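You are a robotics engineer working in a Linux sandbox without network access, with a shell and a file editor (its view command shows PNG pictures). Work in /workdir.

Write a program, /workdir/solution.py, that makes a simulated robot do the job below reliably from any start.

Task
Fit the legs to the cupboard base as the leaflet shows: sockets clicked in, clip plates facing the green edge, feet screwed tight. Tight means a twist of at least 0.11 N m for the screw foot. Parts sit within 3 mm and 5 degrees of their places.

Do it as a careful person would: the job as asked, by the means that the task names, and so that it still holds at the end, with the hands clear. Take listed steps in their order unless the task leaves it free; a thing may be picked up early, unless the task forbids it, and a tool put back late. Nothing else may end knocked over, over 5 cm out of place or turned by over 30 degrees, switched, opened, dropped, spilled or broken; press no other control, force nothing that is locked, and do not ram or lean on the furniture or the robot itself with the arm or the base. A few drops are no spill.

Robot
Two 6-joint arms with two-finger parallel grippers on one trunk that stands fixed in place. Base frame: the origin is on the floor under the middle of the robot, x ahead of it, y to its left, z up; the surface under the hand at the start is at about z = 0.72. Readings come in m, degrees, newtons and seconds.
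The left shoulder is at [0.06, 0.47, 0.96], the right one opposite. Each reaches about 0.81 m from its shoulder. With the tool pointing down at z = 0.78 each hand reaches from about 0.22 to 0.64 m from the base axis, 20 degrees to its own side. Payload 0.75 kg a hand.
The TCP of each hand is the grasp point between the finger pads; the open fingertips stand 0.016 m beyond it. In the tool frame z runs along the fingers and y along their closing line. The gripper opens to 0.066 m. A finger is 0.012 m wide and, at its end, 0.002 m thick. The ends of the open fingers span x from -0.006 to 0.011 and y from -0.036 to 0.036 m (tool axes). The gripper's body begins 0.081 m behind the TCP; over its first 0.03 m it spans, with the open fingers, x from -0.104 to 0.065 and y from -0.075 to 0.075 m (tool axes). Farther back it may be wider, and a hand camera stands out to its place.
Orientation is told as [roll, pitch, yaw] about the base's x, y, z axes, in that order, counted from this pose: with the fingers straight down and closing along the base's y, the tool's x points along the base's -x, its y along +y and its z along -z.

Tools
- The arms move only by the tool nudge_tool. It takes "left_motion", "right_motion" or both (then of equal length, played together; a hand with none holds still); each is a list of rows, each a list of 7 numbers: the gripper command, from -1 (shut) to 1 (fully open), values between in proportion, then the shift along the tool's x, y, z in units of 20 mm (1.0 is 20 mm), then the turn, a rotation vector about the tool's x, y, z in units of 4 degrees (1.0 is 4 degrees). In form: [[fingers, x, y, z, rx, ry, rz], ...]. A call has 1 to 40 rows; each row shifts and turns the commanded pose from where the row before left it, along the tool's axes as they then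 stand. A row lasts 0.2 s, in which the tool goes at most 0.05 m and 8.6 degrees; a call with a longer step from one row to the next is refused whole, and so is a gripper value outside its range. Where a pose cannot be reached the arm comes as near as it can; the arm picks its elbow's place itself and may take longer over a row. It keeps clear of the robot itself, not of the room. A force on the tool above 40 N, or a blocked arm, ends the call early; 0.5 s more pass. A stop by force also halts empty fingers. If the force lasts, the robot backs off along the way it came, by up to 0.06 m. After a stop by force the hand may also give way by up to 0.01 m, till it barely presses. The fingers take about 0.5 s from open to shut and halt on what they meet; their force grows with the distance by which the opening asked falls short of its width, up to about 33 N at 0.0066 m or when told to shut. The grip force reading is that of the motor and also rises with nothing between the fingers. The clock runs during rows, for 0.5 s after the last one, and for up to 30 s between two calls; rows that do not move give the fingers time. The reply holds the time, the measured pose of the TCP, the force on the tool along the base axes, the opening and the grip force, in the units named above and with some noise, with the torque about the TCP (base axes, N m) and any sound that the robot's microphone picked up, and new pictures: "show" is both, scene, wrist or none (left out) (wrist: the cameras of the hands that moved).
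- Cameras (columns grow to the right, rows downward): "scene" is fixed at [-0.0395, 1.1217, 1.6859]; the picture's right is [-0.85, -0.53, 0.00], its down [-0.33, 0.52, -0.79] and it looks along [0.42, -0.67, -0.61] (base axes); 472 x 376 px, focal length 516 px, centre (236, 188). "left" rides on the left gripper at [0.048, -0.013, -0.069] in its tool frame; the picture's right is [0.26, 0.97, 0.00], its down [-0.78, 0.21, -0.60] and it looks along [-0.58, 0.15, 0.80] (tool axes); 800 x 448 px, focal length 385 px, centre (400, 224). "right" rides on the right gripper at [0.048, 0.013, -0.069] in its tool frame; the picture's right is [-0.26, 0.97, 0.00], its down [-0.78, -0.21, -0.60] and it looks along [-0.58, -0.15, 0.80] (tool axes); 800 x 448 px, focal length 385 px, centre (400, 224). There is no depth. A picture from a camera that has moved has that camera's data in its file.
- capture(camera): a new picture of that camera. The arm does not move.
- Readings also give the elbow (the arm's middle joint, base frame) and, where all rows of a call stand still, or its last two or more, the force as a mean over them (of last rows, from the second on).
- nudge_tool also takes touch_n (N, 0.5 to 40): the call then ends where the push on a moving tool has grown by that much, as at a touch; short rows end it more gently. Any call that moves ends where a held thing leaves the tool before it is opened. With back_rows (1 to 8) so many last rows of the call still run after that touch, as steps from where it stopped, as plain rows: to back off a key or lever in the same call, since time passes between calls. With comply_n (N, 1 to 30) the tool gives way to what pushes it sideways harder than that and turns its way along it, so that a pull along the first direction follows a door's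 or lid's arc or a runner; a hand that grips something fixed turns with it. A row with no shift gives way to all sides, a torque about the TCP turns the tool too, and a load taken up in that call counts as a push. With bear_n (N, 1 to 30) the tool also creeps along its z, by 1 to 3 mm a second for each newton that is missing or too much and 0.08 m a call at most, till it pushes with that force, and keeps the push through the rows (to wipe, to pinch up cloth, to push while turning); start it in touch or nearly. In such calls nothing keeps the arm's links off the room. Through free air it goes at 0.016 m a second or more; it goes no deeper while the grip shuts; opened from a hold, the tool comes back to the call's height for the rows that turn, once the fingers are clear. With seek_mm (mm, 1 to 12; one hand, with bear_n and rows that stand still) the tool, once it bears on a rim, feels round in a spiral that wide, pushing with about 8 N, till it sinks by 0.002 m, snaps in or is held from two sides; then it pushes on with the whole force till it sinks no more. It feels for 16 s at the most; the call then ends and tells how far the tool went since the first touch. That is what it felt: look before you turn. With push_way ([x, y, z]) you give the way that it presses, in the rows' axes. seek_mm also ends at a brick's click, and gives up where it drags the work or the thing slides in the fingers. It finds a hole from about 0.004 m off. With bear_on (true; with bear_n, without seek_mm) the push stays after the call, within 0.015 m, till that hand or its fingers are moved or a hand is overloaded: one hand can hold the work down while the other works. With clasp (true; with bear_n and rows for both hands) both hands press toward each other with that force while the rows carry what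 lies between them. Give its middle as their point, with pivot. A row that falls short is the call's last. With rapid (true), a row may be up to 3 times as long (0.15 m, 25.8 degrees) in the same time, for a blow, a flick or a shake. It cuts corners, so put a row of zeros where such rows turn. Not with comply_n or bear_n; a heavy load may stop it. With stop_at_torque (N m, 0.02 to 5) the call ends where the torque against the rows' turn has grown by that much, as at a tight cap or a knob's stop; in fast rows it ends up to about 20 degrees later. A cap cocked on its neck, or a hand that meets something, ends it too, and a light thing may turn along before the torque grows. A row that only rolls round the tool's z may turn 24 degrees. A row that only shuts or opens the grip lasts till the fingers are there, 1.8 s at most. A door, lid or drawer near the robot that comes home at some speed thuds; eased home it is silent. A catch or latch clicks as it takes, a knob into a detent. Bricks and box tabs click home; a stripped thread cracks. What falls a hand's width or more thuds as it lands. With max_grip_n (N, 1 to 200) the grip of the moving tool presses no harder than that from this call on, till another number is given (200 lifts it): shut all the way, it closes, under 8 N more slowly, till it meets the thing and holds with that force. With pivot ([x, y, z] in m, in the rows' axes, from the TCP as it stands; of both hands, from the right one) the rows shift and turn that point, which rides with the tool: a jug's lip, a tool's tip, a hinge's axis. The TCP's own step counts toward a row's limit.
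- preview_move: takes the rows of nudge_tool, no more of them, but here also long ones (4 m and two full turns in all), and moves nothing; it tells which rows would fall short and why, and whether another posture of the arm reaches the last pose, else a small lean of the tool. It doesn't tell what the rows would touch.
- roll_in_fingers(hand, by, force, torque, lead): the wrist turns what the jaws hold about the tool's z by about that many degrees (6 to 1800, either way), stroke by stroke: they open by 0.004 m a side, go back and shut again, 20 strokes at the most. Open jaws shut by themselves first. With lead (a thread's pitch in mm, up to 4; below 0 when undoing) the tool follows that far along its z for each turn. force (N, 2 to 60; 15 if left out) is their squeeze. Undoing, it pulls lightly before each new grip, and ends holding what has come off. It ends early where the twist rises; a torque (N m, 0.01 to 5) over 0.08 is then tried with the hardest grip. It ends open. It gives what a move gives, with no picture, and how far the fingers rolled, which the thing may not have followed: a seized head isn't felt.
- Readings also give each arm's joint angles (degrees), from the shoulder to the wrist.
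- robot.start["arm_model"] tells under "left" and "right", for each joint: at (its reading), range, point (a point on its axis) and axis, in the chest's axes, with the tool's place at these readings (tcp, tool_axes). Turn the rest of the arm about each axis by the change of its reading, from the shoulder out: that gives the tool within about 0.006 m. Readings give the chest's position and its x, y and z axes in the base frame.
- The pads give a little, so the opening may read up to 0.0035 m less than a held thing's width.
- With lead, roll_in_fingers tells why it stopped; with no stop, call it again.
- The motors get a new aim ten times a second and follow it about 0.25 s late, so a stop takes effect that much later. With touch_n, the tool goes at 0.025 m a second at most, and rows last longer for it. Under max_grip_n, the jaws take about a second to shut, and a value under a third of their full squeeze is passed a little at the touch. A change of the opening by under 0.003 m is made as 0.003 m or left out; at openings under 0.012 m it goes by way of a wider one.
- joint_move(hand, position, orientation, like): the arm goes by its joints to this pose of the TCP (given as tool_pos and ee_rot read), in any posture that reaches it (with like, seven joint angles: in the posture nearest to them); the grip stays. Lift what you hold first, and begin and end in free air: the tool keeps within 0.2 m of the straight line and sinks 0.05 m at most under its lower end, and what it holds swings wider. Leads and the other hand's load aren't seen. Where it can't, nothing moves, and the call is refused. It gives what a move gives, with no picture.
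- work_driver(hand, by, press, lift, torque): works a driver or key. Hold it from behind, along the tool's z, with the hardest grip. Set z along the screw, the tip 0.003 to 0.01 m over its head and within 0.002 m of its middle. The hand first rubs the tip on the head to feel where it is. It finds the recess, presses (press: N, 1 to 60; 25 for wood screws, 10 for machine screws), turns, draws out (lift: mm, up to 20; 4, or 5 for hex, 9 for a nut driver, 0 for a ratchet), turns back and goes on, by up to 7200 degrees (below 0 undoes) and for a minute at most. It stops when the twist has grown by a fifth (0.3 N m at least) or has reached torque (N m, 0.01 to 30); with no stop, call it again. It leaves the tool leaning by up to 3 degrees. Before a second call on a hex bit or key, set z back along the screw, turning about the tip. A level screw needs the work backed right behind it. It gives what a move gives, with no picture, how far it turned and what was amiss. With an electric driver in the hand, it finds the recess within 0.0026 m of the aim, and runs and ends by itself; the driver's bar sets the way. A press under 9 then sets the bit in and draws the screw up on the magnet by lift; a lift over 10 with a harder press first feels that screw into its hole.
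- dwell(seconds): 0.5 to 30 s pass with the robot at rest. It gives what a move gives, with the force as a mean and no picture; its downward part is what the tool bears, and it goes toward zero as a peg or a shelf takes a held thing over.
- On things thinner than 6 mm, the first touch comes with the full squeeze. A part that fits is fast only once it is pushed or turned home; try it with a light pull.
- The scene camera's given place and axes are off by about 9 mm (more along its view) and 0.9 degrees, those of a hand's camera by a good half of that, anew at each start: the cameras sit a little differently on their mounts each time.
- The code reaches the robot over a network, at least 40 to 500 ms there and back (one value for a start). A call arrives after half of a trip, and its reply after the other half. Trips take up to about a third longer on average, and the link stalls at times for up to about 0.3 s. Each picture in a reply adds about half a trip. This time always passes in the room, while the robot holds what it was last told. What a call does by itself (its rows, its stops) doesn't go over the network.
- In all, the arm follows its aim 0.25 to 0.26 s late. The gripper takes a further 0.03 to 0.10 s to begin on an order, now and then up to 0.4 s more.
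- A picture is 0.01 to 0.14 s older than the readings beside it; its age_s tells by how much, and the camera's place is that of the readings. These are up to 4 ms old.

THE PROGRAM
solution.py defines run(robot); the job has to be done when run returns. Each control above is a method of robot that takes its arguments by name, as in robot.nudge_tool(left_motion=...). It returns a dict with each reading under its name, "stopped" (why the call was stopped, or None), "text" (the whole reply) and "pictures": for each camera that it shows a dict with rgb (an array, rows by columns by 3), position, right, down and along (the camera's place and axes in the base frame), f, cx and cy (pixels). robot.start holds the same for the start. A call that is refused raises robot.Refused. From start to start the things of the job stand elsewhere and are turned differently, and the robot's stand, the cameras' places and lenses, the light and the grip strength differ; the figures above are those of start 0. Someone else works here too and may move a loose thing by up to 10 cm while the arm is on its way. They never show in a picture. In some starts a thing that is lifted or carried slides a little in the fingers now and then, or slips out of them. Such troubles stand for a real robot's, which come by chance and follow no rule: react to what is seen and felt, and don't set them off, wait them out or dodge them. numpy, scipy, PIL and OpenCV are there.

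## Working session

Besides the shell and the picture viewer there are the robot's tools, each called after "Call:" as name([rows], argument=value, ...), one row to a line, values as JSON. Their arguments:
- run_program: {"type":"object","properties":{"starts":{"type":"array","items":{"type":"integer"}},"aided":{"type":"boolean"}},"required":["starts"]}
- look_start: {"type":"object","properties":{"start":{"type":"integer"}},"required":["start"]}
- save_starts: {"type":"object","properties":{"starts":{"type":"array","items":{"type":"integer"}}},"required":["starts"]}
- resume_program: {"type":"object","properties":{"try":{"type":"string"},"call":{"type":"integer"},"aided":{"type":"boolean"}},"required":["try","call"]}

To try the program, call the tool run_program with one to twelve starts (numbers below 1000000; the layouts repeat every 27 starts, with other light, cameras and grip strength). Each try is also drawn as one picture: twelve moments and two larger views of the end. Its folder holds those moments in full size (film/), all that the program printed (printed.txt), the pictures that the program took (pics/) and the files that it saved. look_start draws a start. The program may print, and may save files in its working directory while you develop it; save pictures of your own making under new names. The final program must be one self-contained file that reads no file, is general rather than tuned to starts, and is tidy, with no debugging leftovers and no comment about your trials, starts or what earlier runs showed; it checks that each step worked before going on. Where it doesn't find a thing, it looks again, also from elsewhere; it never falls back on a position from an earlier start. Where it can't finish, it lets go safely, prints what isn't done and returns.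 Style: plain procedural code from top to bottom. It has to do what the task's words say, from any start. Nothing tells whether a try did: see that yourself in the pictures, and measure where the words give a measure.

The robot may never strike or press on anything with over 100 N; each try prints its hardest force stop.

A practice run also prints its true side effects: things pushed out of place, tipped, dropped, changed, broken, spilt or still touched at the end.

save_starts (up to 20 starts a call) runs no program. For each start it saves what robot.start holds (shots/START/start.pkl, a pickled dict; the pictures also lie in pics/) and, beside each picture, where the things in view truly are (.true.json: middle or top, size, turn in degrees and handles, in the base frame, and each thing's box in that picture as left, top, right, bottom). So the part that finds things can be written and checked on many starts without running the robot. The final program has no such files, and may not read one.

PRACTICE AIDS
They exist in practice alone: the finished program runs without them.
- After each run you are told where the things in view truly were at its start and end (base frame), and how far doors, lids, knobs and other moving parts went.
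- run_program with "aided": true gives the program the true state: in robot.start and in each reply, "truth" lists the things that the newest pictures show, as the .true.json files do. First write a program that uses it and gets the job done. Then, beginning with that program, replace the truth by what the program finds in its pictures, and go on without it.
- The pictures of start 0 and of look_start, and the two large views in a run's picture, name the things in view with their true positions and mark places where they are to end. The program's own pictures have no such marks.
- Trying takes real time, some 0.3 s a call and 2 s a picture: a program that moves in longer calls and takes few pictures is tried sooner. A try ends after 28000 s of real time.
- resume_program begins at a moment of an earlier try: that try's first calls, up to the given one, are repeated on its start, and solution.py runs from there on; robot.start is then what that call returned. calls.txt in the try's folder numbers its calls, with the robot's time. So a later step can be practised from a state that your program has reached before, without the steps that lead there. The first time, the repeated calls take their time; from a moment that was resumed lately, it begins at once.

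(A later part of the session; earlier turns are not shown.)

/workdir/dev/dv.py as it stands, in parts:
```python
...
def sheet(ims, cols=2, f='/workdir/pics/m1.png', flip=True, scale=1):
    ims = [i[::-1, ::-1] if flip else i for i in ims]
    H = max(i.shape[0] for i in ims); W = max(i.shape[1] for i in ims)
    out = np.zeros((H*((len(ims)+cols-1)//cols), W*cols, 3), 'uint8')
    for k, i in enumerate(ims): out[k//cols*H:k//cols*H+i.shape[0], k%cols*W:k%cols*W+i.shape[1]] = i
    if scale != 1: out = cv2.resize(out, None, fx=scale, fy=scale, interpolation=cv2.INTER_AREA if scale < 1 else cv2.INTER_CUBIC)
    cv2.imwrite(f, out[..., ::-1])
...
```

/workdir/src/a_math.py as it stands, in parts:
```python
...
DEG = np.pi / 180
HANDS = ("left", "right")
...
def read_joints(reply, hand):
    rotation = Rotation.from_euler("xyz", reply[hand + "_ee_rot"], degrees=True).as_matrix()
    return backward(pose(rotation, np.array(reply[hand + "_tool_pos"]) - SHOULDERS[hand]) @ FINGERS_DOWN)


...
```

```bash
cd /workdir && cat src/c_see.py src/d_move.py
```

```text
# ---------------------------------------------------------------- fitting outlines to pictures

def new_view(picture, camera):
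    rgb = np.asarray(picture["rgb"])
    smooth = cv2.GaussianBlur(rgb.astype(np.float32), (0, 0), 0.8)
    return {"rgb": smooth, "grey": smooth.mean(axis=2), "blue": np.ascontiguousarray(smooth[..., 2]),
            "camera": camera, "f": picture["f"], "centre": np.array([picture["cx"], picture["cy"]]) - 0.5,
            "hidden": np.zeros(rgb.shape[:2], np.uint8)}


def pixels(view, points):
    """Pixels of points that are given in the camera's frame."""
    return view["centre"] + view["f"] * points[..., :2] / np.maximum(points[..., 2:], 0.004)


def sample(image, at):
    at = np.asarray(at, np.float32)
    flat = at.reshape(-1, 2)
    flat = np.vstack([flat, np.zeros((-len(flat) % 256 or 256, 2), np.float32)]).reshape(-1, 256, 2)
    values = cv2.remap(image, flat, None, cv2.INTER_LINEAR, borderMode=cv2.BORDER_REPLICATE)
    return values.reshape((-1,) + image.shape[2:])[:at.size // 2].reshape(at.shape[:-1] + image.shape[2:])


def inside(view, at, margin=4):
    rows, columns = view["grey"].shape
    return ((at[..., 0] > margin) & (at[..., 0] < columns - 1 - margin)
            & (at[..., 1] > margin) & (at[..., 1] < rows - 1 - margin))


def paint(view, T, pieces, mask=None):
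    """The pixels that the convex pieces of a thing at T cover."""
    mask = np.zeros_like(view["hidden"]) if mask is None else mask
    seen = inverse(view["camera"]) @ T
    for piece in pieces:
        points = moved(seen, piece)
        if points[:, 2].max() > 0.01:
            corners = cv2.convexHull(np.round(pixels(view, points) * 4).astype(np.int32))
            cv2.fillConvexPoly(mask, corners, 255, shift=2)
    return mask


def along_edges(view, seen, starts, ends):
    """Points along edges a few pixels apart, with the picture's direction to the right of each edge."""
    a, b = moved(seen, starts), moved(seen, ends)
    spans = np.linalg.norm(pixels(view, b) - pixels(view, a), axis=1)
    reached = np.cumsum(np.clip(spans, 0, 900))
    marks = np.arange(1.5, reached[-1], 3.0)
    edge = np.searchsorted(reached, marks)
    share = ((reached[edge] - marks) / np.clip(spans[edge], 1e-6, 900))[:, None]
    points = ends[edge] + share * (starts[edge] - ends[edge])
    here = moved(seen, points)
    run = pixels(view, here + 0.01 * (b - a)[edge]) - pixels(view, here)
    run /= np.linalg.norm(run, axis=1, keepdims=True) + 1e-12
    ahead = here[:, 2] > 0.015
    return points[ahead], np.c_[-run[:, 1], run[:, 0]][ahead]


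def silhouette(view, T, pieces):
    """Points on the outline of a thing, with the outward direction in the picture."""
    seen = inverse(view["camera"]) @ T
    starts, ends = [], []
    for piece in pieces:
        hull = cv2.convexHull(pixels(view, moved(seen, piece)).astype(np.float32), clockwise=True, returnPoints=False)[:, 0]
        starts.append(piece[hull])
        ends.append(piece[np.roll(hull, -1)])
    points, outward = along_edges(view, seen, np.vstack(starts), np.vstack(ends))
    free = sample(paint(view, T, pieces), pixels(view, moved(seen, points)) + 2.0 * outward) < 100
    return points[free], outward[free]


def loop_edges(view, T, loop):
    """Points along a loop that runs anticlockwise round a face, with the direction away from that face."""
    return along_edges(view, inverse(view["camera"]) @ T, loop, np.roll(loop, -1, axis=0))


def find_edges(image, at, outward, sense, reach):
    """Search across each point for an edge; sense 1 is bright outside, -1 dark outside, 0 either."""
    steps = np.arange(-reach - 3, reach + 3.1, 0.5)
    values = sample(image, at[:, None] + steps[None, :, None] * outward[:, None])
    rise = values[:, 3:] - values[:, :-3]
    rise = np.where(sense[:, None] == 0, np.abs(rise), rise * sense[:, None])
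    middle = steps[3:] - 0.75
    best = 2 + np.argmax((rise * np.exp(-0.5 * (middle / (reach + 1.0)) ** 2))[:, 2:-2], axis=1)
    index = np.arange(len(at))
    a, b, c = rise[index, best - 1], rise[index, best], rise[index, best + 1]
    offset = middle[best] + 0.5 * np.clip(0.5 * (a - c) / np.minimum(a - 2 * b + c, -1e-6), -1, 1)
    return offset, np.where((b >= a) & (b >= c), b, 0)


def fit(views, A, B, outline, spread, reaches, channel="grey"):
    """Move a thing at A @ B by a small step between the two, till its outline lies on the pictures' edges.

    outline(view, T) gives points, their outward directions and the sense of each edge; spread is the step's
    covariance beforehand. Returned are the pose, the step, what the pictures alone say of it, and how many
    outline points were in sight and on an edge.
    """
    step, prior = np.zeros(6), np.linalg.inv(spread)
    known, told, on_edge, in_sight = np.zeros((6, 6)), np.zeros(6), 0, 0
    for reach in reaches:
        slopes, offsets, in_sight = [], [], 0
        frame = A @ from_step(step)
        for view in views:
            points, outward, sense = outline(view, frame @ B)
            seen = inverse(view["camera"]) @ frame
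            local = moved(B, points)
            here = moved(seen, local)
            at = pixels(view, here)
            keep = inside(view, at) & (sample(view["hidden"], at) == 0)
            if not keep.any():
                continue
            in_sight += int(keep.sum())
            offset, strength = find_edges(view[channel], at[keep], outward[keep], sense[keep], reach)
            good = (strength > 4) & (sample(view["hidden"], at[keep] + offset[:, None] * outward[keep]) == 0)
            here, normal, local = here[keep][good], outward[keep][good], local[keep][good]
            pull = np.c_[normal, -(normal * here[:, :2]).sum(axis=1) / here[:, 2]] * view["f"] / here[:, 2:]
            pull = pull @ seen[:3, :3]
            slopes.append(np.c_[pull, np.cross(local, pull)])
            offsets.append(offset[good])
        if not slopes:
            break
        J, r = np.vstack(slopes), np.concatenate(offsets)
        change = np.zeros(6)
        for scale in np.array([1.0, 0.6, 0.35, 0.2, 0.2]) * (reach + 1.0):
            weights = 1 / (1 + ((r - J @ change) / scale) ** 2) ** 2 / max(1.5, 0.6 * reach) ** 2
            known, told = J.T @ (J * weights[:, None]), J.T @ (weights * r)
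            change = np.linalg.solve(known + prior, told - prior @ step)
        on_edge = int((np.abs(r - J @ change) < 1.0).sum())
        told = told + known @ step
        step = to_step(from_step(step) @ from_step(change))
    return {"pose": A @ from_step(step) @ B, "step": step, "known": known, "told": told,
            "on_edge": on_edge, "in_sight": in_sight, "share": on_edge / max(in_sight, 1)}


def spread_of(shifts, turns):
    return np.diag(np.r_[np.ones(3) * shifts, np.ones(3) * turns] ** 2)


def panel_outline(view, T):
    edges = [loop_edges(view, T, PANEL_FACE)] + [loop_edges(view, T, hole) for hole in HOLE_RIMS]
    points, outward = (np.vstack(column) for column in zip(*edges))
    return points, outward, -np.ones(len(points))


# ---------------------------------------------------------------- moving the arms

FULL_OPENING = 0.066
JOINT_LOW = np.array([-165, -92, 23, -165, 12, -168]) * DEG
JOINT_HIGH = np.array([165, 66, 165, 165, 120, 168]) * DEG


def new_arm(start, hand):
    q = read_joints(start, hand)
    return {"hand": hand, "q": q, "aim": q.copy(), "grip": 1.0, "opening": FULL_OPENING,
            "play": np.zeros((6, 2)), "play_doubt": np.tile(np.diag([0.5, 0.15]) ** 2, (6, 1, 1)),
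            "mount": inverse(shift(*SHOULDERS[hand]) @ forward(q)) @ picture_pose(start["pictures"][hand]),
            "model": np.r_[np.zeros(6), SHOULDERS[hand], np.zeros(9)], "sightings": [], "held": None}


def tool_of(arm):
    return true_tool(arm["model"], arm["q"])


def resting_error(arm, q, way):
    """How far friction and weight leave each joint from its aim, after moving it in the given directions."""
    load = weight_on(q)
    middle = np.array([0, 0.24 * load[1] - 0.9, -0.13 * load[2], 0.2, 0.3 + 0.6 * load[4], 0])
    half = np.array([0.15, 0.14 * abs(load[1]), 0.55, 0.2, 0.35, 0.25])
    return (middle + arm["play"][:, 0] - way * (half + arm["play"][:, 1])) * DEG


def learn_play(arm, way, missed):
    """Update the middle and the half width of each joint's play from how far a gentle move has missed."""
    for joint in np.flatnonzero(np.abs(way) > 0.9):
        effect = np.array([1, -np.sign(way[joint])])
        doubt = arm["play_doubt"][joint] + np.diag([0.12, 0.04]) ** 2
        gain = doubt @ effect / (effect @ doubt @ effect + 0.18 ** 2)
        arm["play"][joint] += gain * np.clip(missed[joint] / DEG, -1.2, 1.2)
        arm["play_doubt"][joint] = doubt - np.outer(gain, effect @ doubt)


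def note_reply(job, reply):
    job["reply"] = reply
    for hand in HANDS:
        job[hand]["q"] = read_joints(reply, hand)
        job[hand]["opening"] = reply[hand + "_grip_width"]


def row_steps(q_from, q_to, stride):
    """Joint angles on the straight way between two postures, a row apart."""
    marks = [forward(q_from + (q_to - q_from) * share) for share in np.linspace(0, 1, 5)]
    steps = np.array([to_step(inverse(A) @ B) for A, B in zip(marks, marks[1:])])
    need = max(np.linalg.norm(steps[:, :3], axis=1).max() / stride, np.linalg.norm(steps[:, 3:], axis=1).max() / (7 * DEG))
    count = max(1, int(np.ceil(4 * need)))
    return [q_from + (q_to - q_from) * (i + 1) / count for i in range(count)]


def rows_for(aims, grips):
    poses = [forward(q) for q in aims]
    return [[float(grip), *(to_step(inverse(A) @ B) / np.repeat([0.02, 4 * DEG], 3)).tolist()]
            for A, B, grip in zip(poses, poses[1:], grips)]


def send(job, arm, rows, **options):
    note_reply(job, job["robot"].nudge_tool(**{arm["hand"] + "_motion": rows}, **options))
    return job["reply"]


def follow(job, arm, path, stride=0.03, rest=0, learn=True, **options):
    """Take the joints through a list of postures, aiming past each by what friction will keep back."""
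    aims, before, error, way = [arm["aim"]], arm["q"], arm["q"] - arm["aim"], np.zeros(6)
    for goal in path:
        for q in row_steps(before, goal, stride):
            way = np.clip((q - before) / (0.08 * DEG), -1, 1)
            error = error + np.abs(way) * (resting_error(arm, q, np.sign(way)) - error)
            aims += row_steps(aims[-1], q - error, 0.045)
            before = q
    aims += [aims[-1]] * rest
    rows = rows_for(aims, [arm["grip"]] * len(aims))
    for first in range(0, len(rows), 40):
        last = first + 40 >= len(rows)
        reply = send(job, arm, rows[first:first + 40], **(options if last else {}))
        arm["aim"] = aims[min(first + 40, len(rows))]
        if reply["stopped"] or "out of reach" in reply["text"]:
            arm["aim"] = arm["q"].copy()
            return False
    if learn and stride <= 0.015:
        learn_play(arm, way, arm["q"] - before)
    return True


def straight(arm, tool, start=None):
    """Postures that take the tool along a straight line."""
    start = tool_of(arm) if start is None else start
    count = 1 + int(length(tool[:3, 3] - start[:3, 3]) / 0.01)
    return [joints_for(arm["model"], between(start, tool, (i + 1) / count)) for i in range(count)]


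def set_fingers(job, arm, opening, **options):
    arm["grip"] = float(np.clip(2 * opening / FULL_OPENING - 1, -1, 1))
    return send(job, arm, [[arm["grip"], 0, 0, 0, 0, 0, 0]], **options)


def settle(job, arm, tool, point=(0, 0, 0), within=0.7 * MM, tries=6):
    """Correct the joints till a point that rides with the tool stands over its place."""
    for _ in range(tries):
        miss = moved(tool_of(arm), point) - moved(tool, point)
        if length(miss[:2]) < within and abs(miss[2]) < 2.5 * within:
            return True
        follow(job, arm, [joints_for(arm["model"], tool)], stride=0.01)
    return False


STIFFNESS = np.array([80.0, 195.0, 240.0, 20.0, 70.0, 20.0])


def push_offsets(arm, point, force):
    """How far past its place each joint must aim for a point on the tool to push straight down."""
    height = moved(forward(arm["q"]), point)[2]
    rise = np.array([moved(forward(arm["q"] + 1e-5 * unit), point)[2] - height for unit in np.eye(6)]) / 1e-5
    return -force * rise / STIFFNESS


def aim_at(job, arm, aim, stride=0.006, **options):
    aims = [arm["aim"]] + row_steps(arm["aim"], aim, stride)
    reply = send(job, arm, rows_for(aims, [arm["grip"]] * len(aims)), **options)
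    arm["aim"] = arm["q"].copy() if reply["stopped"] or "out of reach" in reply["text"] else aim
    return reply
```

```bash
cd /workdir && cat src/e_calib.py dev/exp.py
```

```text
# ---------------------------------------------------------------- learning where the arms truly are

MODEL_SPREAD = np.r_[np.full(6, 0.06), 0.03, 0.03, 0.002, np.full(3, 0.005), np.full(3, 0.01), np.full(3, 0.001)]


def camera_slopes(arm, q):
    """How the camera's pose changes with each figure of the arm's model."""
    back = inverse(true_camera(arm["model"], arm["mount"], q))
    changes = [back @ true_camera(arm["model"] + 1e-5 * unit, arm["mount"], q) for unit in np.eye(18)]
    return np.array([[T[0, 3], T[1, 3], T[2, 3], T[2, 1], T[0, 2], T[1, 0]] for T in changes]).T / 1e-5


def refit_model(arm, afresh=False):
    """Fit the arm's model to all camera poses that the panel has shown, and to the fingers' place in the picture."""
    for _ in range(5 if afresh else 2):
        known = np.diag(MODEL_SPREAD ** -2)
        told = known @ (arm["guess"] - arm["model"])
        if "fingers" in arm:
            known[9:15, 9:15] += arm["fingers"]["known"]
            told[9:15] += arm["fingers"]["known"] @ (arm["fingers"]["step"] - arm["model"][9:15])
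        for sighting in arm["sightings"]:
            if afresh or "slopes" not in sighting:
                sighting["slopes"] = camera_slopes(arm, sighting["q"])
            miss = to_step(inverse(true_camera(arm["model"], arm["mount"], sighting["q"])) @ sighting["camera"])
            sighting["misfit"] = miss @ sighting["known"] @ miss
            weight = sighting["known"] / (1 if afresh else 1 + sighting["misfit"] / 20)
            known += sighting["slopes"].T @ weight @ sighting["slopes"]
            told += sighting["slopes"].T @ weight @ miss
        arm["doubt"] = np.linalg.inv(known)
        arm["model"] = arm["model"] + arm["doubt"] @ told


def blurred(known, spread):
    """What is still known after an unknown step of the given spread."""
    return np.linalg.inv(np.linalg.inv(known + np.eye(6)) + spread)


def sight_panel(view, outline, spread, reaches):
    """The camera's pose as the panel's edges show it."""
    found = fit([view], view["camera"], inverse(view["camera"]), outline, spread, reaches)
    found["camera"] = view["camera"] @ from_step(-np.linalg.solve(found["known"] + np.linalg.inv(spread) / 100, found["told"]))
    found["likely"] = inverse(found["pose"]) @ view["camera"]
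    return found


def add_sighting(arm, q, found):
    arm["sightings"].append({"q": q, "camera": found["camera"], "known": blurred(found["known"], spread_of(0.3 * MM, 0.04 * DEG))})


def finger_outline(view, T):
    points, outward = silhouette(view, T, finger_blades(view["opening"]))
    tips = points[:, 2] > -0.018
    return points[tips], outward[tips], np.ones(tips.sum())


def sight_fingers(arm, views):
    """The camera's place on its mount, from the fingers' outline."""
    camera = arm["mount"] @ from_step(arm["model"][9:15])
    views = [dict(view, camera=camera, hidden=np.zeros_like(view["hidden"])) for view in views]
    found = fit(views, camera, inverse(camera), finger_outline, spread_of(4 * MM, 0.5 * DEG), (22, 14, 8, 4, 2, 2))
    if found["share"] > 0.4:
        arm["fingers"] = {"step": to_step(inverse(arm["mount"]) @ inverse(found["pose"]) @ camera),
                          "known": blurred(found["known"] / len(views), spread_of(0.3 * MM, 0.15 * DEG))}
    return found


def calibrate(arm, views):
    """Fit the arm's model to pictures of the panel; True if they agree with it."""
    arm["guess"] = arm["model"].copy()
    for reaches in ((24, 16, 10, 6, 3, 2), (6, 3, 2, 2)):
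        first_pass = not arm["sightings"]
        arm["sightings"] = []
        for view in views:
            camera = true_camera(arm["model"], arm["mount"], view["q"])
            turns = (-4 * DEG, 0, 4 * DEG) if first_pass and len(arm["sightings"]) < 1 else (0,)
            tries = [sight_panel(dict(view, camera=camera @ from_step([0, 0, 0, a, b, 0])), panel_outline, spread_of(0.01, 0.05), reaches)
                     for a in turns for b in turns]
            found = max(tries, key=lambda one: one["on_edge"])
            if found["on_edge"] > 120:
                add_sighting(arm, view["q"], found)
                if first_pass:
                    refit_model(arm, afresh=True)
        if first_pass:
            sight_fingers(arm, views)
        refit_model(arm, afresh=True)
        refit_model(arm)
    for view in views:
        view["camera"] = true_camera(arm["model"], arm["mount"], view["q"])
    return sum(sighting["misfit"] < 30 for sighting in arm["sightings"]) >= 4


def view_from(job, arm):
    """The hand camera's picture of the last reply."""
    view = new_view(job["reply"]["pictures"][arm["hand"]], true_camera(arm["model"], arm["mount"], arm["q"]))
    view.update(q=arm["q"], opening=arm["opening"], hand=arm["hand"])
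    return view

# ---- experiment helpers
import pickle, time
np.set_printoptions(suppress=True, linewidth=250, precision=2)
LOG=[]
def say(*a):
    with open('say.txt','a') as f: print(*a,file=f)
def extra(r): return [l for l in r['text'].split('\n') if not l.startswith(('t:','left_','right_','chest','left joints','right joints'))]
_send=send
def send(job,arm,rows,**o):
    r=_send(job,arm,rows,**o); h=arm['hand']
    LOG.append(dict(r,hand=h,model=arm['model'].copy(),mount=arm['mount'],tag=job.get('tag'),held=arm['held'],aim=arm['aim']))
    for t in r.get('truth') or []: job.setdefault('truth',{})
    if job.get('loud',True): say(len(LOG),job.get('tag'),h[0],'t%.1f'%r['t'],'n%d'%len(rows),(tool_of(arm)[:3,3]*1e3).round(1),'F',r[h+'_wrist_force'],'M',r[h+'_moment'],'w',r[h+'_grip_width'],r[h+'_grip_force'],{k:v for k,v in o.items() if k!='show'} or '',r['stopped'] or '',extra(r) or '')
    return r
def true_things(job,r=None):
    r=r or job['reply']; out=[]
    for t in r.get('truth') or []:
        k={'leg tube':'tube','leg socket':'socket','screw foot':'foot','plinth clip':'clip'}.get(t['name'])
        if k: out.append((k,np.array(t['centre'])-[.54,job['yb'],0],t['yaw'],t['tilt']))
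    return out
def tell(job,kind,near):
    c=[t for t in true_things(job) if t[0]==kind]
    if c:
        t=min(c,key=lambda t:length(t[1][:2]-near[:2])); say('   TRUE',kind,(t[1]*1e3).round(),t[2],t[3]); return t
def azim(arm,p): return heading(np.array(p)-arm['model'][6:9])
def go(job,arm,T,**o): return follow(job,arm,[joints_for(arm['model'],T)],**o)
def park(job,arm): follow(job,arm,[backward(shift(.2,0,.03)@aimed(0,0))])
def prelude(robot,hands=HANDS):
    job={'robot':robot,'reply':robot.start}
    job['yb']=yb=[t for t in robot.start['truth'] if 'panel' in t['name']][0]['centre'][1]
    for h in HANDS: job[h]=new_arm(robot.start,h); job[h]['model'][6:9]-=[.54,yb,0]
    job['loud']=False; job['all']=true_things(job)
    for h in ('right','left'):
        arm=job[h]; views=[]
        if h in hands:
            for az,tilt,d,c in ((0,5,.27,(-.03,0)),(35,20,.22,(0,0)),(-30,12,.24,(-.02,0)),(10,35,.24,(0.03,0)),(-15,20,.17,(-.03,0)),(0,-5,.28,(-.1,0)),(20,30,.13,(-.03,0))):
                R=aimed(azim(arm,[0,0,0])+az*DEG*(1 if h=='left' else -1),tilt*DEG); C=R@arm['mount']
                T=shift(*(np.r_[c,PANEL_Z]-C[:3,2]*(d+.08)-C[:3,3]))@R; q=joints_for(arm['model'],T)
                if (q<JOINT_LOW).any() or (q>JOINT_HIGH).any(): say('skip',q/DEG); continue
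                follow(job,arm,[q],rest=2,show='wrist'); views.append(view_from(job,arm))
                job['all']+=[t for t in true_things(job) if all(length(t[1]-u[1])>.005 for u in job['all'])]
            t0=time.process_time(); ok=calibrate(arm,views)
            say(h,ok,'cpu %.1f'%(time.process_time()-t0),np.array([s['misfit'] for s in arm['sightings']]),arm['model'][:6]/DEG,(arm['model']-arm['guess'])[6:12]*1e3,arm['model'][12:]/DEG,'fingers' in arm)
        park(job,arm)
    job['loud']=True
    return job
def finish():
    pickle.dump(LOG,open('log.pkl','wb'))
def resumed(robot,name,yb):
    job={'robot':robot,'reply':robot.start,'yb':yb,'loud':True}; L=pickle.load(open(f'/workdir/runs/{name}/log.pkl','rb'))
    for h in HANDS:
        l=[l for l in L if l['hand']==h][-1]; q=read_joints(robot.start,h)
        job[h]={"hand":h,"q":q,"aim":q.copy(),"play":np.zeros((6,2)),"play_doubt":np.tile(np.diag([0.5, 0.15])**2,(6,1,1)),"grip":1.0,"opening":.066,"mount":l['mount'],"model":l['model'],"sightings":[],"held":None}
        job[h]['aim']=q-resting_error(job[h],q,np.zeros(6))
    return job
def still(job,arm,n=1,**o): return send(job,arm,[[arm['grip'],0,0,0,0,0,0]]*n,**o)
def down(arm): return (tool_of(arm)[:3,:3].T@[0,0,-1.]).tolist()
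def tells(job,near):
    say('   TRUE',*[(t[0],(t[1]*1e3).round(),t[2],t[3]) for t in true_things(job) if length(t[1][:2]-near[:2])<.04])
_follow=follow
def follow(job,arm,path,**o):
    q0=arm['q'].copy(); r=_follow(job,arm,path,**o)
    if job.get('loud',True) and job.get('joints',True): say('      q',(arm['q']/DEG).round(1),'move',(arm['q']-q0)/DEG,'miss',(arm['q']-path[-1])/DEG,'dq',(arm['q']-arm['aim'])/DEG)
    return r
```

```bash
cd /workdir && cat dev/e3.py dev/e4.py dev/dv.py dev/m2.py dev/pp.sh dev/mont.py; ls shots/0 shots/0/pics; cat shots/0/pics/000_scene.true.json | head -c 3000
```

```text
def dark_outline(kind):
    def outline(view,T):
        p,o=silhouette(view,T,PIECES[kind]); return p,o,np.ones(len(p))
    return outline
def measure_held(job,arm,kind):
    v=view_from(job,arm); T=tool_of(arm); v['hidden']=cv2.dilate(paint(v,T,finger_pieces(arm['opening'])),np.ones((7,7)))
    f=fit([v],T,arm['held'],dark_outline(kind),spread_of(.003,5*DEG),(14,8,4,2,2)); arm['held']=inverse(T)@f['pose']
    say('   held step',f['step']*[1e3,1e3,1e3,57.3,57.3,57.3],f['on_edge'],f['in_sight'],'middle',moved(f['pose'],[0,0,{'socket':.021,'tube':.0425,'foot':.023}[kind]])*1e3,'lean %.1f'%(lean(f['pose'])/DEG))
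def pick(job,arm,kind,P,h,tilt,az=None):
    job['tag']='pick'; p=P+[0,0,h]; R=aimed(azim(arm,p) if az is None else az,tilt); T=shift(*p)@R@shift(-.0025)
    go(job,arm,shift(z=.96-p[2])@T); follow(job,arm,straight(arm,shift(z=.05)@T),stride=.025); follow(job,arm,straight(arm,shift(z=.03)@T),stride=.008)
    settle(job,arm,shift(z=.03)@T,within=2*MM,tries=3)
    follow(job,arm,straight(arm,T),stride=.006); settle(job,arm,T,within=1.5*MM,tries=1)
    set_fingers(job,arm,0); T=tool_of(arm); arm['held']=inverse(T)@shift(*P)
    follow(job,arm,straight(arm,shift(z=.03)@T),stride=.006); follow(job,arm,straight(arm,shift(z=.96-p[2])@T),stride=.025)
def tool_for(arm,base,az=None):
    G=inverse(arm['held']); az=azim(arm,base) if az is None else az
    return shift(*base)@turn_z(az-heading(G[:3,1])+np.pi/2)@G
def put(job,arm,kind,base,depth,off=(0,0,0),forces=(6,12,18,24,30)):
    job['tag']='put'; T=tool_for(arm,base+off)
    go(job,arm,shift(z=.96-T[2,3])@T); follow(job,arm,straight(arm,shift(z=.04)@T),stride=.025); follow(job,arm,straight(arm,shift(z=.02)@T),stride=.008,rest=1,show='wrist')
    measure_held(job,arm,kind); tell(job,kind,base); T=tool_for(arm,base+off); tip=arm['held'][:3,3]
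    follow(job,arm,straight(arm,shift(z=.005)@T),stride=.004); settle(job,arm,shift(z=.005)@T,tip,within=.8*MM,tries=4)
    def rep(): say('   tip',(moved(tool_of(arm),tip)-base)*1e3,'lean %.1f'%(lean(tool_of(arm)@arm['held'])/DEG))
    rep(); job['tag']='in'
    follow(job,arm,straight(arm,shift(z=-depth)@T,shift(z=.005)@T),stride=.004,learn=False,show='wrist'); rep(); tell(job,kind,base)
    job['tag']='press'; extra_aim=np.zeros(6)
    for F in forces:
        z=moved(tool_of(arm),tip)[2]-base[2]; here=joints_for(arm['model'],shift(z=z)@T); nxt=joints_for(arm['model'],shift(z=z-.001)@T)
        dev=arm['q']-here; extra_aim-=.6*dev*[1,0,1,1,1,1]
        aim=nxt-resting_error(arm,nxt,np.array([0,1,0,0,0,0]))+push_offsets(arm,tip,F)+extra_aim
        r=aim_at(job,arm,aim,show='wrist'); rep(); tell(job,kind,base); say('      F',F,'dev',(arm['q']-joints_for(arm['model'],shift(z=moved(tool_of(arm),tip)[2]-base[2])@T))/DEG,'dq',(arm['q']-arm['aim'])/DEG)
        if 'snap' in r['text'] or r['stopped']: break
    aim_at(job,arm,arm['q']-resting_error(arm,arm['q'],np.zeros(6))); rep()
def leave(job,arm,kind,base):
    job['tag']='leave'; set_fingers(job,arm,.066); T=tool_of(arm); arm['held']=None
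    follow(job,arm,straight(arm,shift(z=.04)@T),stride=.008,learn=False,show='wrist'); tell(job,kind,base);  follow(job,arm,straight(arm,shift(z=.96-T[2,3])@T),learn=False)
def run(robot):
    job=prelude(robot,('left',)); L,Rr=job['left'],job['right']
    try:
        case={.11:0,.01:1,-.04:2,-.09:3}[round(job['yb'],2)]; tilt=(30,15,25,25)[case]*DEG; base=HOLES[(1,3,3,3)[case]]
        off=np.array([(0,0,0),(0,0,0),(0,.0015,0),(0.002,0,0)][case])
        pick(job,L,'socket',np.array([.025,.205,.74]),.040,tilt); put(job,L,'socket',base,.008,off); leave(job,L,'socket',base)
        tubes=[t for t in job['all'] if t[0]=='tube' and t[3]==0]; t=min(tubes,key=lambda t:t[1][0])[1]
        pick(job,L,'tube',t-[0,0,.0425],.070,tilt,az=azim(L,t)+(.5 if case==0 else 0)); put(job,L,'tube',base+[0,0,.032],.026,off)
        job['tag']='pull'; T=tool_of(L); follow(job,L,straight(L,shift(z=.006)@T),stride=.003,learn=False,show='wrist'); tells(job,base)
        follow(job,L,straight(L,T),stride=.003,learn=False,show='wrist'); tells(job,base)
        leave(job,L,'tube',base)
    finally: finish()
def run(robot):
    job=resumed(robot,'008_start2',.01); L,Rr=job['left'],job['right']; base=HOLES[3]; job['joints']=False
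    try:
        follow(job,Rr,straight(Rr,shift(z=.06)@tool_of(Rr))); park(job,Rr)
        p=base+[0,0,.114]; T=shift(*p)@aimed(azim(L,p),0)
        go(job,L,shift(z=.07)@T); follow(job,L,straight(L,shift(z=.03)@T),stride=.01); settle(job,L,shift(z=.03)@T,within=1.*MM,tries=3)
        follow(job,L,straight(L,T),stride=.005); settle(job,L,T,within=.7*MM,tries=4); still(job,L,show='wrist'); tells(job,base)
        def roll(a,**o):
            aim=L['aim'].copy(); aim[5]+=a*DEG; aims=[L['aim']+(aim-L['aim'])*s for s in np.linspace(0,1,2+int(abs(a)/15))]
            send(job,L,rows_for(aims,[L['grip']]*len(aims)),**o); L['aim']=aim
        roll(-90)
        for F in (0,0,4,4,8,8,15,15,22,22,22,22):
            job['tag']='F%d'%F; job['loud']=False
            set_fingers(job,L,0); a0=L['aim'].copy()
            if F: aim_at(job,L,L['q']-resting_error(L,L['q'],np.array([0,1,0,0,0,0]))+push_offsets(L,[0,0,0],F)); L['aim'][5]=L['aim'][5]
            job['loud']=True; roll(180,show='wrist'); tells(job,base); job['loud']=False
            aim_at(job,L,L['q']-resting_error(L,L['q'],np.zeros(6))); set_fingers(job,L,.066); roll(-180)
            T=shift(*p)@aimed(azim(L,p),0)@turn_z(-90*DEG); settle(job,L,T,within=1*MM,tries=3)
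    finally: finish()
import sys, glob, pickle, json, time
_src = ''.join(open(f).read() for f in sorted(glob.glob('/workdir/src/[a-w]_*.py')))
exec(compile(_src, 'src', 'exec'))
from scipy.optimize import least_squares
np.set_printoptions(suppress=True, linewidth=220, precision=3)
def read_tool(l, h): return shift(*SHOULDERS[h]) @ forward(read_joints(l, h))
def draw(view, at, col, im=None):
    im = np.clip(view['rgb'],0,255).astype('uint8').copy() if im is None else im
    for u in at:
        if abs(u).max() < 3000: cv2.circle(im, tuple(np.round(u*8).astype(int)), 5, col, -1, cv2.LINE_AA, 3)
    return im
def sheet(ims, cols=2, f='/workdir/pics/m1.png', flip=True, scale=1):
    ims = [i[::-1, ::-1] if flip else i for i in ims]
    H = max(i.shape[0] for i in ims); W = max(i.shape[1] for i in ims)
    out = np.zeros((H*((len(ims)+cols-1)//cols), W*cols, 3), 'uint8')
    for k, i in enumerate(ims): out[k//cols*H:k//cols*H+i.shape[0], k%cols*W:k%cols*W+i.shape[1]] = i
    if scale != 1: out = cv2.resize(out, None, fx=scale, fy=scale, interpolation=cv2.INTER_AREA if scale < 1 else cv2.INTER_CUBIC)
    cv2.imwrite(f, out[..., ::-1])
def offline_cal(L, h, yb, tags=('panel',)):
    """calibrate one arm from logged pictures, the panel's place being known"""
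    mount = np.mean([to_step(inverse(read_tool(l, h)) @ picture_pose(l['pictures'][h])) for l in L if h in l['pictures'] and h+'_ee_rot' in l], axis=0); mount = from_step(mount)
    m0 = np.zeros(18); m0[6:9] = SHOULDERS[h] - [0.54, yb, 0]
    sig = np.r_[np.full(6, .06), .003, .003, .002, np.full(3, .005), np.full(3, .01), np.full(3, .001)]
    m = m0.copy(); obs = []
    for rep in range(2):
      obs = []
      for l in L:
        if l.get('tag') not in tags or h not in l['pictures'] or h+'_ee_rot' not in l: continue
        q = read_joints(l, h); best = None
        for a, b in ([(0, 0)] if (obs or rep) else [(a, b) for a in (-4, 0, 4) for b in (-4, 0, 4)]):
            C = true_camera(m, mount, q) @ from_step([0, 0, 0, a*DEG, b*DEG, 0]); v = new_view(l['pictures'][h], C)
            v['hidden'] = cv2.dilate((v['rgb'].max(2) < 0).astype('uint8'), np.ones((5, 5)))
            f = fit([v], C, inverse(C), panel_outline, spread_of(.01, .05), (24, 16, 10, 6, 3, 2, 2) if not rep else (6, 3, 2, 2))
            if best is None or f['on_edge'] > best['on_edge']: best = f; best['C'] = inverse(f['pose']) @ C
        if best['on_edge'] < 120: continue
        W = np.linalg.cholesky(np.linalg.inv(np.linalg.inv(best['known']+np.eye(6)) + spread_of(.0003, .0007))).T
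        obs.append((q, best['C'], W))
        def res(x): return np.concatenate([W @ to_step(inverse(C) @ true_camera(x, mount, q)) for q, C, W in obs] + [(x-m0)/sig])
        if not rep: m = least_squares(res, m, x_scale=sig).x
      s = least_squares(res, m, x_scale=sig, loss='soft_l1'); m = s.x
    print(h, len(obs), 'chi', np.sqrt(np.mean(s.fun[:-18]**2)).round(2), np.degrees(m[:6]).round(1), ((m[6:12]-m0[6:12])*1e3).round(1), np.degrees(m[12:]).round(2))
    return m, mount
import sys
from dv import *
ims=[]
for a in sys.argv[1:]:
    if not a.isdigit(): L=pickle.load(open(f'/workdir/runs/{a}/log.pkl','rb')); continue
    l=L[int(a)-1]
    for c,p in l['pictures'].items():
        im=(255*(np.asarray(p['rgb'])/255.)**.6).astype('uint8'); im=np.ascontiguousarray(im[::-1,::-1] if c!='scene' else im)
        cv2.putText(im,f"{a} {c} {l.get('tag')}",(5,15),0,.5,(255,0,255)); ims.append(im)
sheet(ims,flip=False)
sed -n '/ put /,$p' /workdir/runs/$1/say.txt | grep -vE "^      q| pick | leave | put " | sed -E 's/ M \[[^]]*\]//; s/ t[0-9.]+ n[0-9]+//; s/ dq \[[^]]*\]//' | tr '\n' ' ' | sed -E 's/ +/ /g; s/ ([0-9]+ (press|in|pull|[a-z]+) [lr] )/\n\1/g; s/held step/\nheld step/g' | cut -c1-${2:-270}; echo
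import pickle,sys,numpy as np
from PIL import Image, ImageDraw
L=pickle.load(open(sys.argv[1],'rb'))
idx=[int(i) for i in sys.argv[2:]]
ims=[]
for i in idx:
    for c,p in L[i]['pictures'].items():
        im=Image.fromarray(np.asarray(p['rgb']).astype('uint8'))
        if c!='scene': im=im.rotate(180)
        ImageDraw.Draw(im).text((5,5),f"{i} {c} {L[i].get('tag')}",fill=(255,0,255))
        ims.append(im)
W=Image.new('RGB',(1600,448*((len(ims)+1)//2)))
for i,im in enumerate(ims): W.paste(im,((i%2)*800,(i//2)*448))
W.save('/workdir/pics/m1.png')
shots/0:
pics
start.pkl

shots/0/pics:
000_left.json
000_left.png
000_left.true.json
000_right.json
000_right.png
000_right.true.json
000_scene.json
000_scene.png
000_scene.true.json
{"time_s": 0.0, "things": [{"name": "leg tube", "centre": [0.335, 0.397, 0.762], "size": [0.032, 0.032, 0.085], "yaw": 73.0, "tilt": 0, "foot_top_z": [0.72, 0.805], "box": [263, 257, 278, 291]}, {"name": "leg tube", "centre": [0.485, 0.4, 0.78], "size": [0.032, 0.032, 0.085], "yaw": -90.0, "tilt": 0, "foot_top_z": [0.738, 0.823], "box": [210, 228, 223, 261]}, {"name": "leg tube", "centre": [0.447, 0.341, 0.78], "size": [0.032, 0.032, 0.085], "yaw": 127.0, "tilt": 0, "foot_top_z": [0.738, 0.823], "box": [236, 220, 249, 251]}, {"name": "leg tube", "centre": [0.417, 0.4, 0.78], "size": [0.032, 0.032, 0.085], "yaw": -90.0, "tilt": 0, "foot_top_z": [0.738, 0.823], "box": [233, 239, 247, 273]}, {"name": "plinth clip", "centre": [0.429, -0.075, 0.751], "size": [0.044, 0.048, 0.026], "yaw": 152.0, "tilt": 0, "foot_top_z": [0.738, 0.764], "box": [310, 160, 330, 175]}, {"name": "plinth clip", "centre": [0.4, -0.152, 0.751], "size": [0.044, 0.048, 0.026], "yaw": 111.0, "tilt": 0, "foot_top_z": [0.738, 0.764], "box": [332, 149, 349, 164]}, {"name": "leg socket",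 "centre": [0.65, 0.315, 0.761], "size": [0.058, 0.058, 0.042], "yaw": -90.0, "tilt": 0, "foot_top_z": [0.74, 0.782], "box": [174, 197, 195, 218]}, {"name": "leg socket", "centre": [0.65, 0.4, 0.761], "size": [0.058, 0.058, 0.042], "yaw": -90.0, "tilt": 0, "foot_top_z": [0.74, 0.782], "box": [154, 215, 176, 237]}, {"name": "leg socket", "centre": [0.565, 0.315, 0.761], "size": [0.058, 0.058, 0.042], "yaw": -90.0, "tilt": 0, "foot_top_z": [0.74, 0.782], "box": [199, 208, 221, 230]}, {"name": "leg socket", "centre": [0.565, 0.4, 0.761], "size": [0.058, 0.058, 0.042], "yaw": -90.0, "tilt": 0, "foot_top_z": [0.74, 0.782], "box": [180, 227, 202, 250]}, {"name": "screw foot", "centre": [0.65, -0.095, 0.763], "size": [0.05, 0.05, 0.046], "yaw": -90.0, "tilt": 0, "foot_top_z": [0.74, 0.786]}, {"name": "screw foot", "centre": [0.65, -0.18, 0.763], "size": [0.05, 0.05, 0.046], "yaw": -90.0, "tilt": 0, "foot_top_z": [0.74, 0.786], "box": [269, 116, 283, 122]}, {"name": "screw foot", "centre": [0.565, -0.095, 0.763], "size": [0.05, 0.05, 0.046], "yaw": -90.0, "tilt": 0, "foot_top_z": [0.74, 0.786], "box": [282, 135, 293, 147]}, {"name": "screw foot", "centre": [0.565, -0.18, 0.763], "size": [0.05, 0.05, 0.046], "yaw": -90.0, "tilt": 0, "foot_top_z": [0.74, 0.786], "box": [290, 124, 306, 136]}, {"name": "cupboard base panel", "centre": [0.54, 0.11, 0.747], "size": [0.264, 0.28, 0.018], "yaw": -90.0, "tilt": 0, "foot_top_z": [0.738, 0.756], "box": [192, 148, 322, 231]}, {"name": "leg kit board", "centre": [0.54, 0.11, 0.742], "size": [0.74, 0.33, 0.044], "yaw": -90.0, "tilt": 0, "foot_top_z": [0.72, 0.764], "box": [129, 121, 360, 302]}]}
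```

View /workdir/start0/pics/000_scene.png

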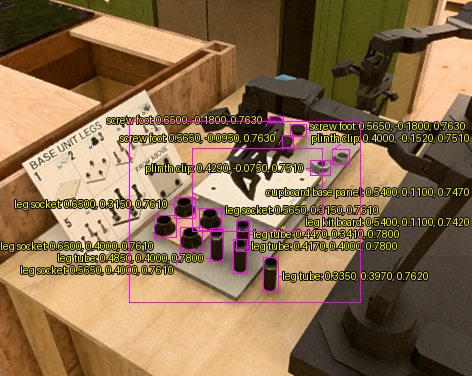

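View /workdir/start0/pics/000_right.png

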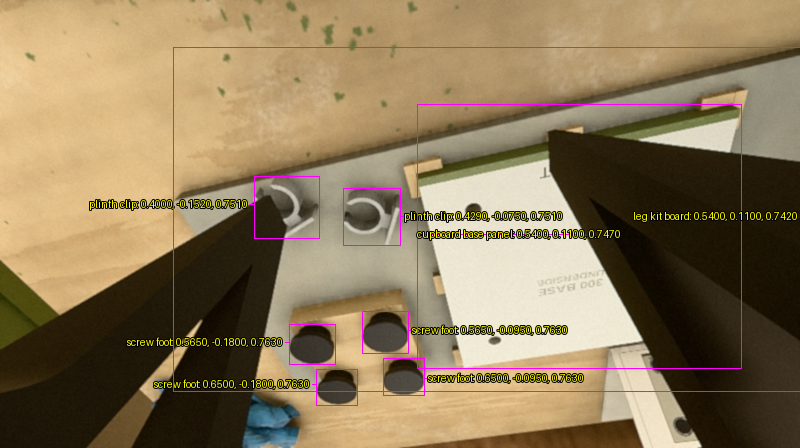

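View /workdir/start0/pics/000_left.png

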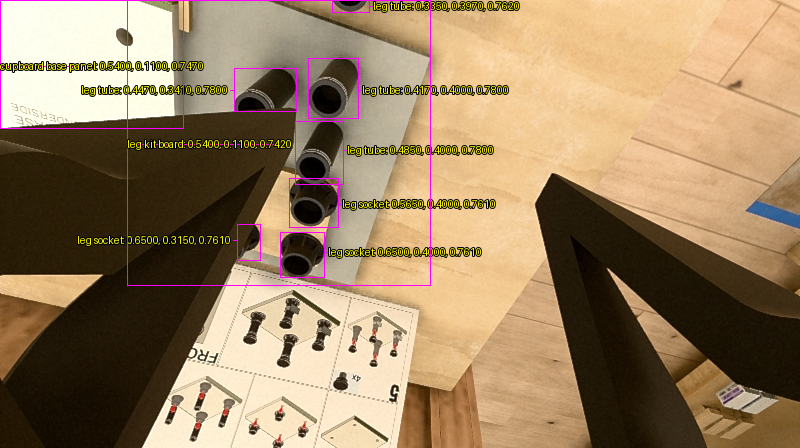

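```bash
cd /workdir && ls runs/011_start2 | head -20; grep -E " pick .* w 0.0[2-5]" runs/010_start0/say.txt runs/010_start2/say.txt runs/010_start3/say.txt runs/010_start5/say.txt | sed -E 's/ F .* w / w /' | awk 'NR%3==1' | head -10; tail -32 runs/011_start2/say.txt | cut -c1-220
```

```text
calls.txt
film
film.png
log.pkl
pics
printed.txt
say.txt
solution.py
runs/010_start0/say.txt:14 pick l t43.5 n1 [ 28.  205.  781.6] w 0.0376 32.5   
runs/010_start0/say.txt:36 pick l t89.4 n1 [-204.   287.2  789.9] w 0.0308 33.0   
runs/010_start2/say.txt:14 pick l t45.2 n1 [ 26.9 199.1 782.2] w 0.0384 32.8   
runs/010_start2/say.txt:35 pick l t90.3 n1 [-211.5  105.5  789.9] w 0.0311 33.1   
runs/010_start3/say.txt:15 pick l t45.8 n1 [ 22.8 198.6 779.6] w 0.0389 29.7   
runs/010_start3/say.txt:39 pick l t94.5 n1 [-215.   286.3  790.9] w 0.0286 29.6   
runs/010_start5/say.txt:14 pick l t42.3 n1 [ 27.  204.1 781.3] w 0.0386 32.9   
runs/010_start5/say.txt:37 pick l t88.5 n1 [-190.1  -24.3  788.9] w 0.0306 33.2   
7 None l t220.2 n8 [-95.3  88.3 870.2] F [1.2, -1.5, 3.1] M [0.17, 0.06, -0.02] w 0.0658 0.0   
8 None l t221.3 n1 [-97.5  90.2 868.3] F [-7.4, 7.0, -0.4] M [-0.07, -0.11, 0.0] w 0.0658 0.0   
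9 None l t222.3 n1 [-94.7  86.5 871.3] F [-1.2, 2.1, -1.1] M [0.04, 0.05, 0.02] w 0.0658 0.1   
10 None l t223.3 n1 [-96.2  88.3 868. ] F [8.6, -8.2, -1.1] M [0.11, 0.15, 0.03] w 0.0658 0.0   
11 None l t224.4 n1 [-95.7  88.2 872.1] F [2.2, -2.2, -3.0] M [-0.03, 0.02, -0.02] w 0.0658 0.0   
12 None l t225.4 n1 [-95.   87.4 873. ] F [6.7, -5.5, -0.9] M [0.07, 0.13, 0.02] w 0.0658 0.1   
   TRUE ('tube', array([-96.,  88., 804.]), 103.0, 0) ('socket', array([-96.,  88., 767.]), -109.0, 0) ('foot', array([-96.,  88., 854.]), -59.0, 0)
13 None l t227.9 n7 [-95.1  86.8 874.2] F [2.2, -2.2, -1.5] M [-0.05, -0.06, -0.03] w 0.0658 0.0   
15 F0 l t233.0 n13 [-96.7  87.4 874.2] F [6.6, -6.5, -0.1] M [0.22, 0.35, 0.07] w 0.0465 32.9   
   TRUE ('tube', array([-96.,  87., 804.]), -76.0, 1) ('socket', array([-96.,  88., 767.]), -109.0, 0) ('foot', array([-97.,  87., 855.]), 122.0, 1)
21 F0 l t245.1 n13 [-94.9  88.1 871.1] F [-4.6, 4.7, 1.8] M [0.01, -0.07, 0.0] w 0.0453 32.9   
   TRUE ('tube', array([-96.,  88., 804.]), 105.0, 0) ('socket', array([-96.,  88., 767.]), -109.0, 0) ('foot', array([-95.,  88., 854.]), -58.0, 0)
28 F4 l t258.6 n13 [-95.   87.9 866.6] F [3.2, -2.8, 10.0] M [-0.09, -0.12, 0.06] w 0.0444 32.9   
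   TRUE ('tube', array([-96.,  88., 803.]), 101.0, 1) ('socket', array([-96.,  88., 767.]), -109.0, 0) ('foot', array([-96.,  88., 853.]), 122.0, 1)
37 F4 l t275.1 n13 [-95.3  86.8 869. ] F [0.8, -1.4, 7.3] M [0.03, 0.08, 0.06] w 0.0455 32.7   
   TRUE ('tube', array([-96.,  87., 803.]), 95.0, 0) ('socket', array([-96.,  88., 767.]), -109.0, 0) ('foot', array([-95.,  87., 851.]), -57.0, 0)
45 F8 l t290.1 n13 [-94.3  87.3 866.9] F [3.3, -4.5, 15.6] M [0.07, 0.03, 0.06] w 0.0453 33.0   
   TRUE ('tube', array([-95.,  88., 803.]), 90.0, 1) ('socket', array([-96.,  88., 767.]), -109.0, 0) ('foot', array([-94.,  88., 850.]), 123.0, 2)
52 F8 l t305.1 n13 [-94.7  88.3 868.6] F [3.1, -2.4, 13.2] M [0.07, -0.1, 0.04] w 0.0465 32.5   
   TRUE ('tube', array([-96.,  88., 803.]), 87.0, 1) ('socket', array([-96.,  88., 767.]), -110.0, 0) ('foot', array([-95.,  89., 848.]), -57.0, 1)
59 F15 l t320.4 n13 [-93.9  88.8 868.7] F [0.9, 0.6, 16.0] M [-0.34, -0.45, 0.04] w 0.0467 32.6   
   TRUE ('tube', array([-96.,  89., 803.]), 84.0, 2) ('socket', array([-96.,  88., 767.]), -110.0, 0) ('foot', array([-95.,  89., 847.]), 123.0, 2)
66 F15 l t336.4 n13 [-95.6  88.5 867.8] F [-3.5, 3.8, 17.7] M [-0.28, -0.34, 0.05] w 0.0471 33.3   
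   TRUE ('tube', array([-96.,  89., 803.]), 81.0, 1) ('socket', array([-96.,  88., 767.]), -110.0, 0) ('foot', array([-96.,  89., 845.]), -56.0, 1)
73 F22 l t352.1 n13 [-95.1  89.3 869.6] F [2.0, -2.1, 29.7] M [-0.12, -0.14, 0.2] w 0.0478 33.2   
   TRUE ('tube', array([-96.,  88., 803.]), -70.0, 1) ('socket', array([-96.,  88., 767.]), -110.0, 0) ('foot', array([-96.,  89., 845.]), 125.0, 1)
79 F22 l t367.6 n13 [-95.7  88.3 869.3] F [-3.1, 1.4, 30.0] M [-0.11, -0.19, 0.11] w 0.0478 31.8   
   TRUE ('tube', array([-96.,  89., 803.]), 110.0, 1) ('socket', array([-96.,  88., 767.]), -111.0, 0) ('foot', array([-96.,  89., 845.]), -54.0, 1)
85 F22 l t383.1 n13 [-95.8  88.4 869.2] F [-1.0, -0.2, 33.0] M [0.05, 0.06, 0.23] w 0.0478 33.2   
   TRUE ('tube', array([-96.,  88., 803.]), -68.0, 1) ('socket', array([-96.,  88., 767.]), -112.0, 0) ('foot', array([-96.,  88., 845.]), 128.0, 1)
91 F22 l t398.7 n13 [-95.5  88.8 868.7] F [-2.3, 1.1, 31.1] M [-0.12, -0.06, 0.17] w 0.0478 32.7   
   TRUE ('tube', array([-96.,  88., 803.]), 114.0, 1) ('socket', array([-96.,  88., 767.]), -113.0, 0) ('foot', array([-96.,  89., 845.]), -51.0, 1)
```

```bash
cd /workdir/dev && cat > t20.py <<'E'
from dv import *
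ims=[]
for s in (0,1,2,3,4,5,6,7,8,18,22,26):
    st=pickle.load(open(f'/workdir/shots/{s}/start.pkl','rb')); ims.append(np.asarray(st['pictures']['scene']['rgb']).astype('uint8'))
    if s<6: print(s, st['pictures']['scene']['position'], [ (np.array(st[h+'_tool_pos']).round(2), (read_joints(st,h)/DEG).round()) for h in HANDS])
sheet(ims,cols=4,flip=False,scale=.85)
E
python t20.py
```

```text
0 [-0.04   1.122  1.686] [(array([0.34, 0.46, 1.07]), array([ -3., -14., 103.,  -0.,  91.,  -3.])), (array([ 0.29, -0.01,  1.  ]), array([64., 34., 52., -0., 95., 64.]))]
1 [0.18  0.811 1.426] [(array([0.34, 0.24, 1.07]), array([-39.,   1.,  86.,  -0.,  93., -39.])), (array([ 0.35, -0.03,  0.99]), array([56., 38., 45.,  0., 97., 56.]))]
2 [0.32  0.902 1.381] [(array([0.35, 0.23, 1.03]), array([-40.,   5.,  89.,   0.,  87., -40.])), (array([ 0.35, -0.05,  1.03]), array([ 55.,  33.,  47.,   0., 100.,  55.]))]
3 [0.112 0.682 1.441] [(array([0.3 , 0.19, 1.08]), array([-50.,   3.,  83.,   0.,  94., -50.])), (array([ 0.35, -0.04,  0.97]), array([56., 36., 53.,  0., 92., 56.]))]
4 [ 0.019 -0.903  2.235] [(array([0.41, 0.26, 1.04]), array([-32.,  10.,  81.,   0.,  90., -32.])), (array([ 0.32, -0.14,  1.01]), array([51., 13., 82.,  0., 86., 51.]))]
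5 [-0.218  0.72   2.234] [(array([0.33, 0.12, 1.02]), array([-52.,  18.,  74.,  -0.,  89., -52.])), (array([ 0.34, -0.11,  0.99]), array([53., 21., 75.,  0., 85., 53.]))]
```

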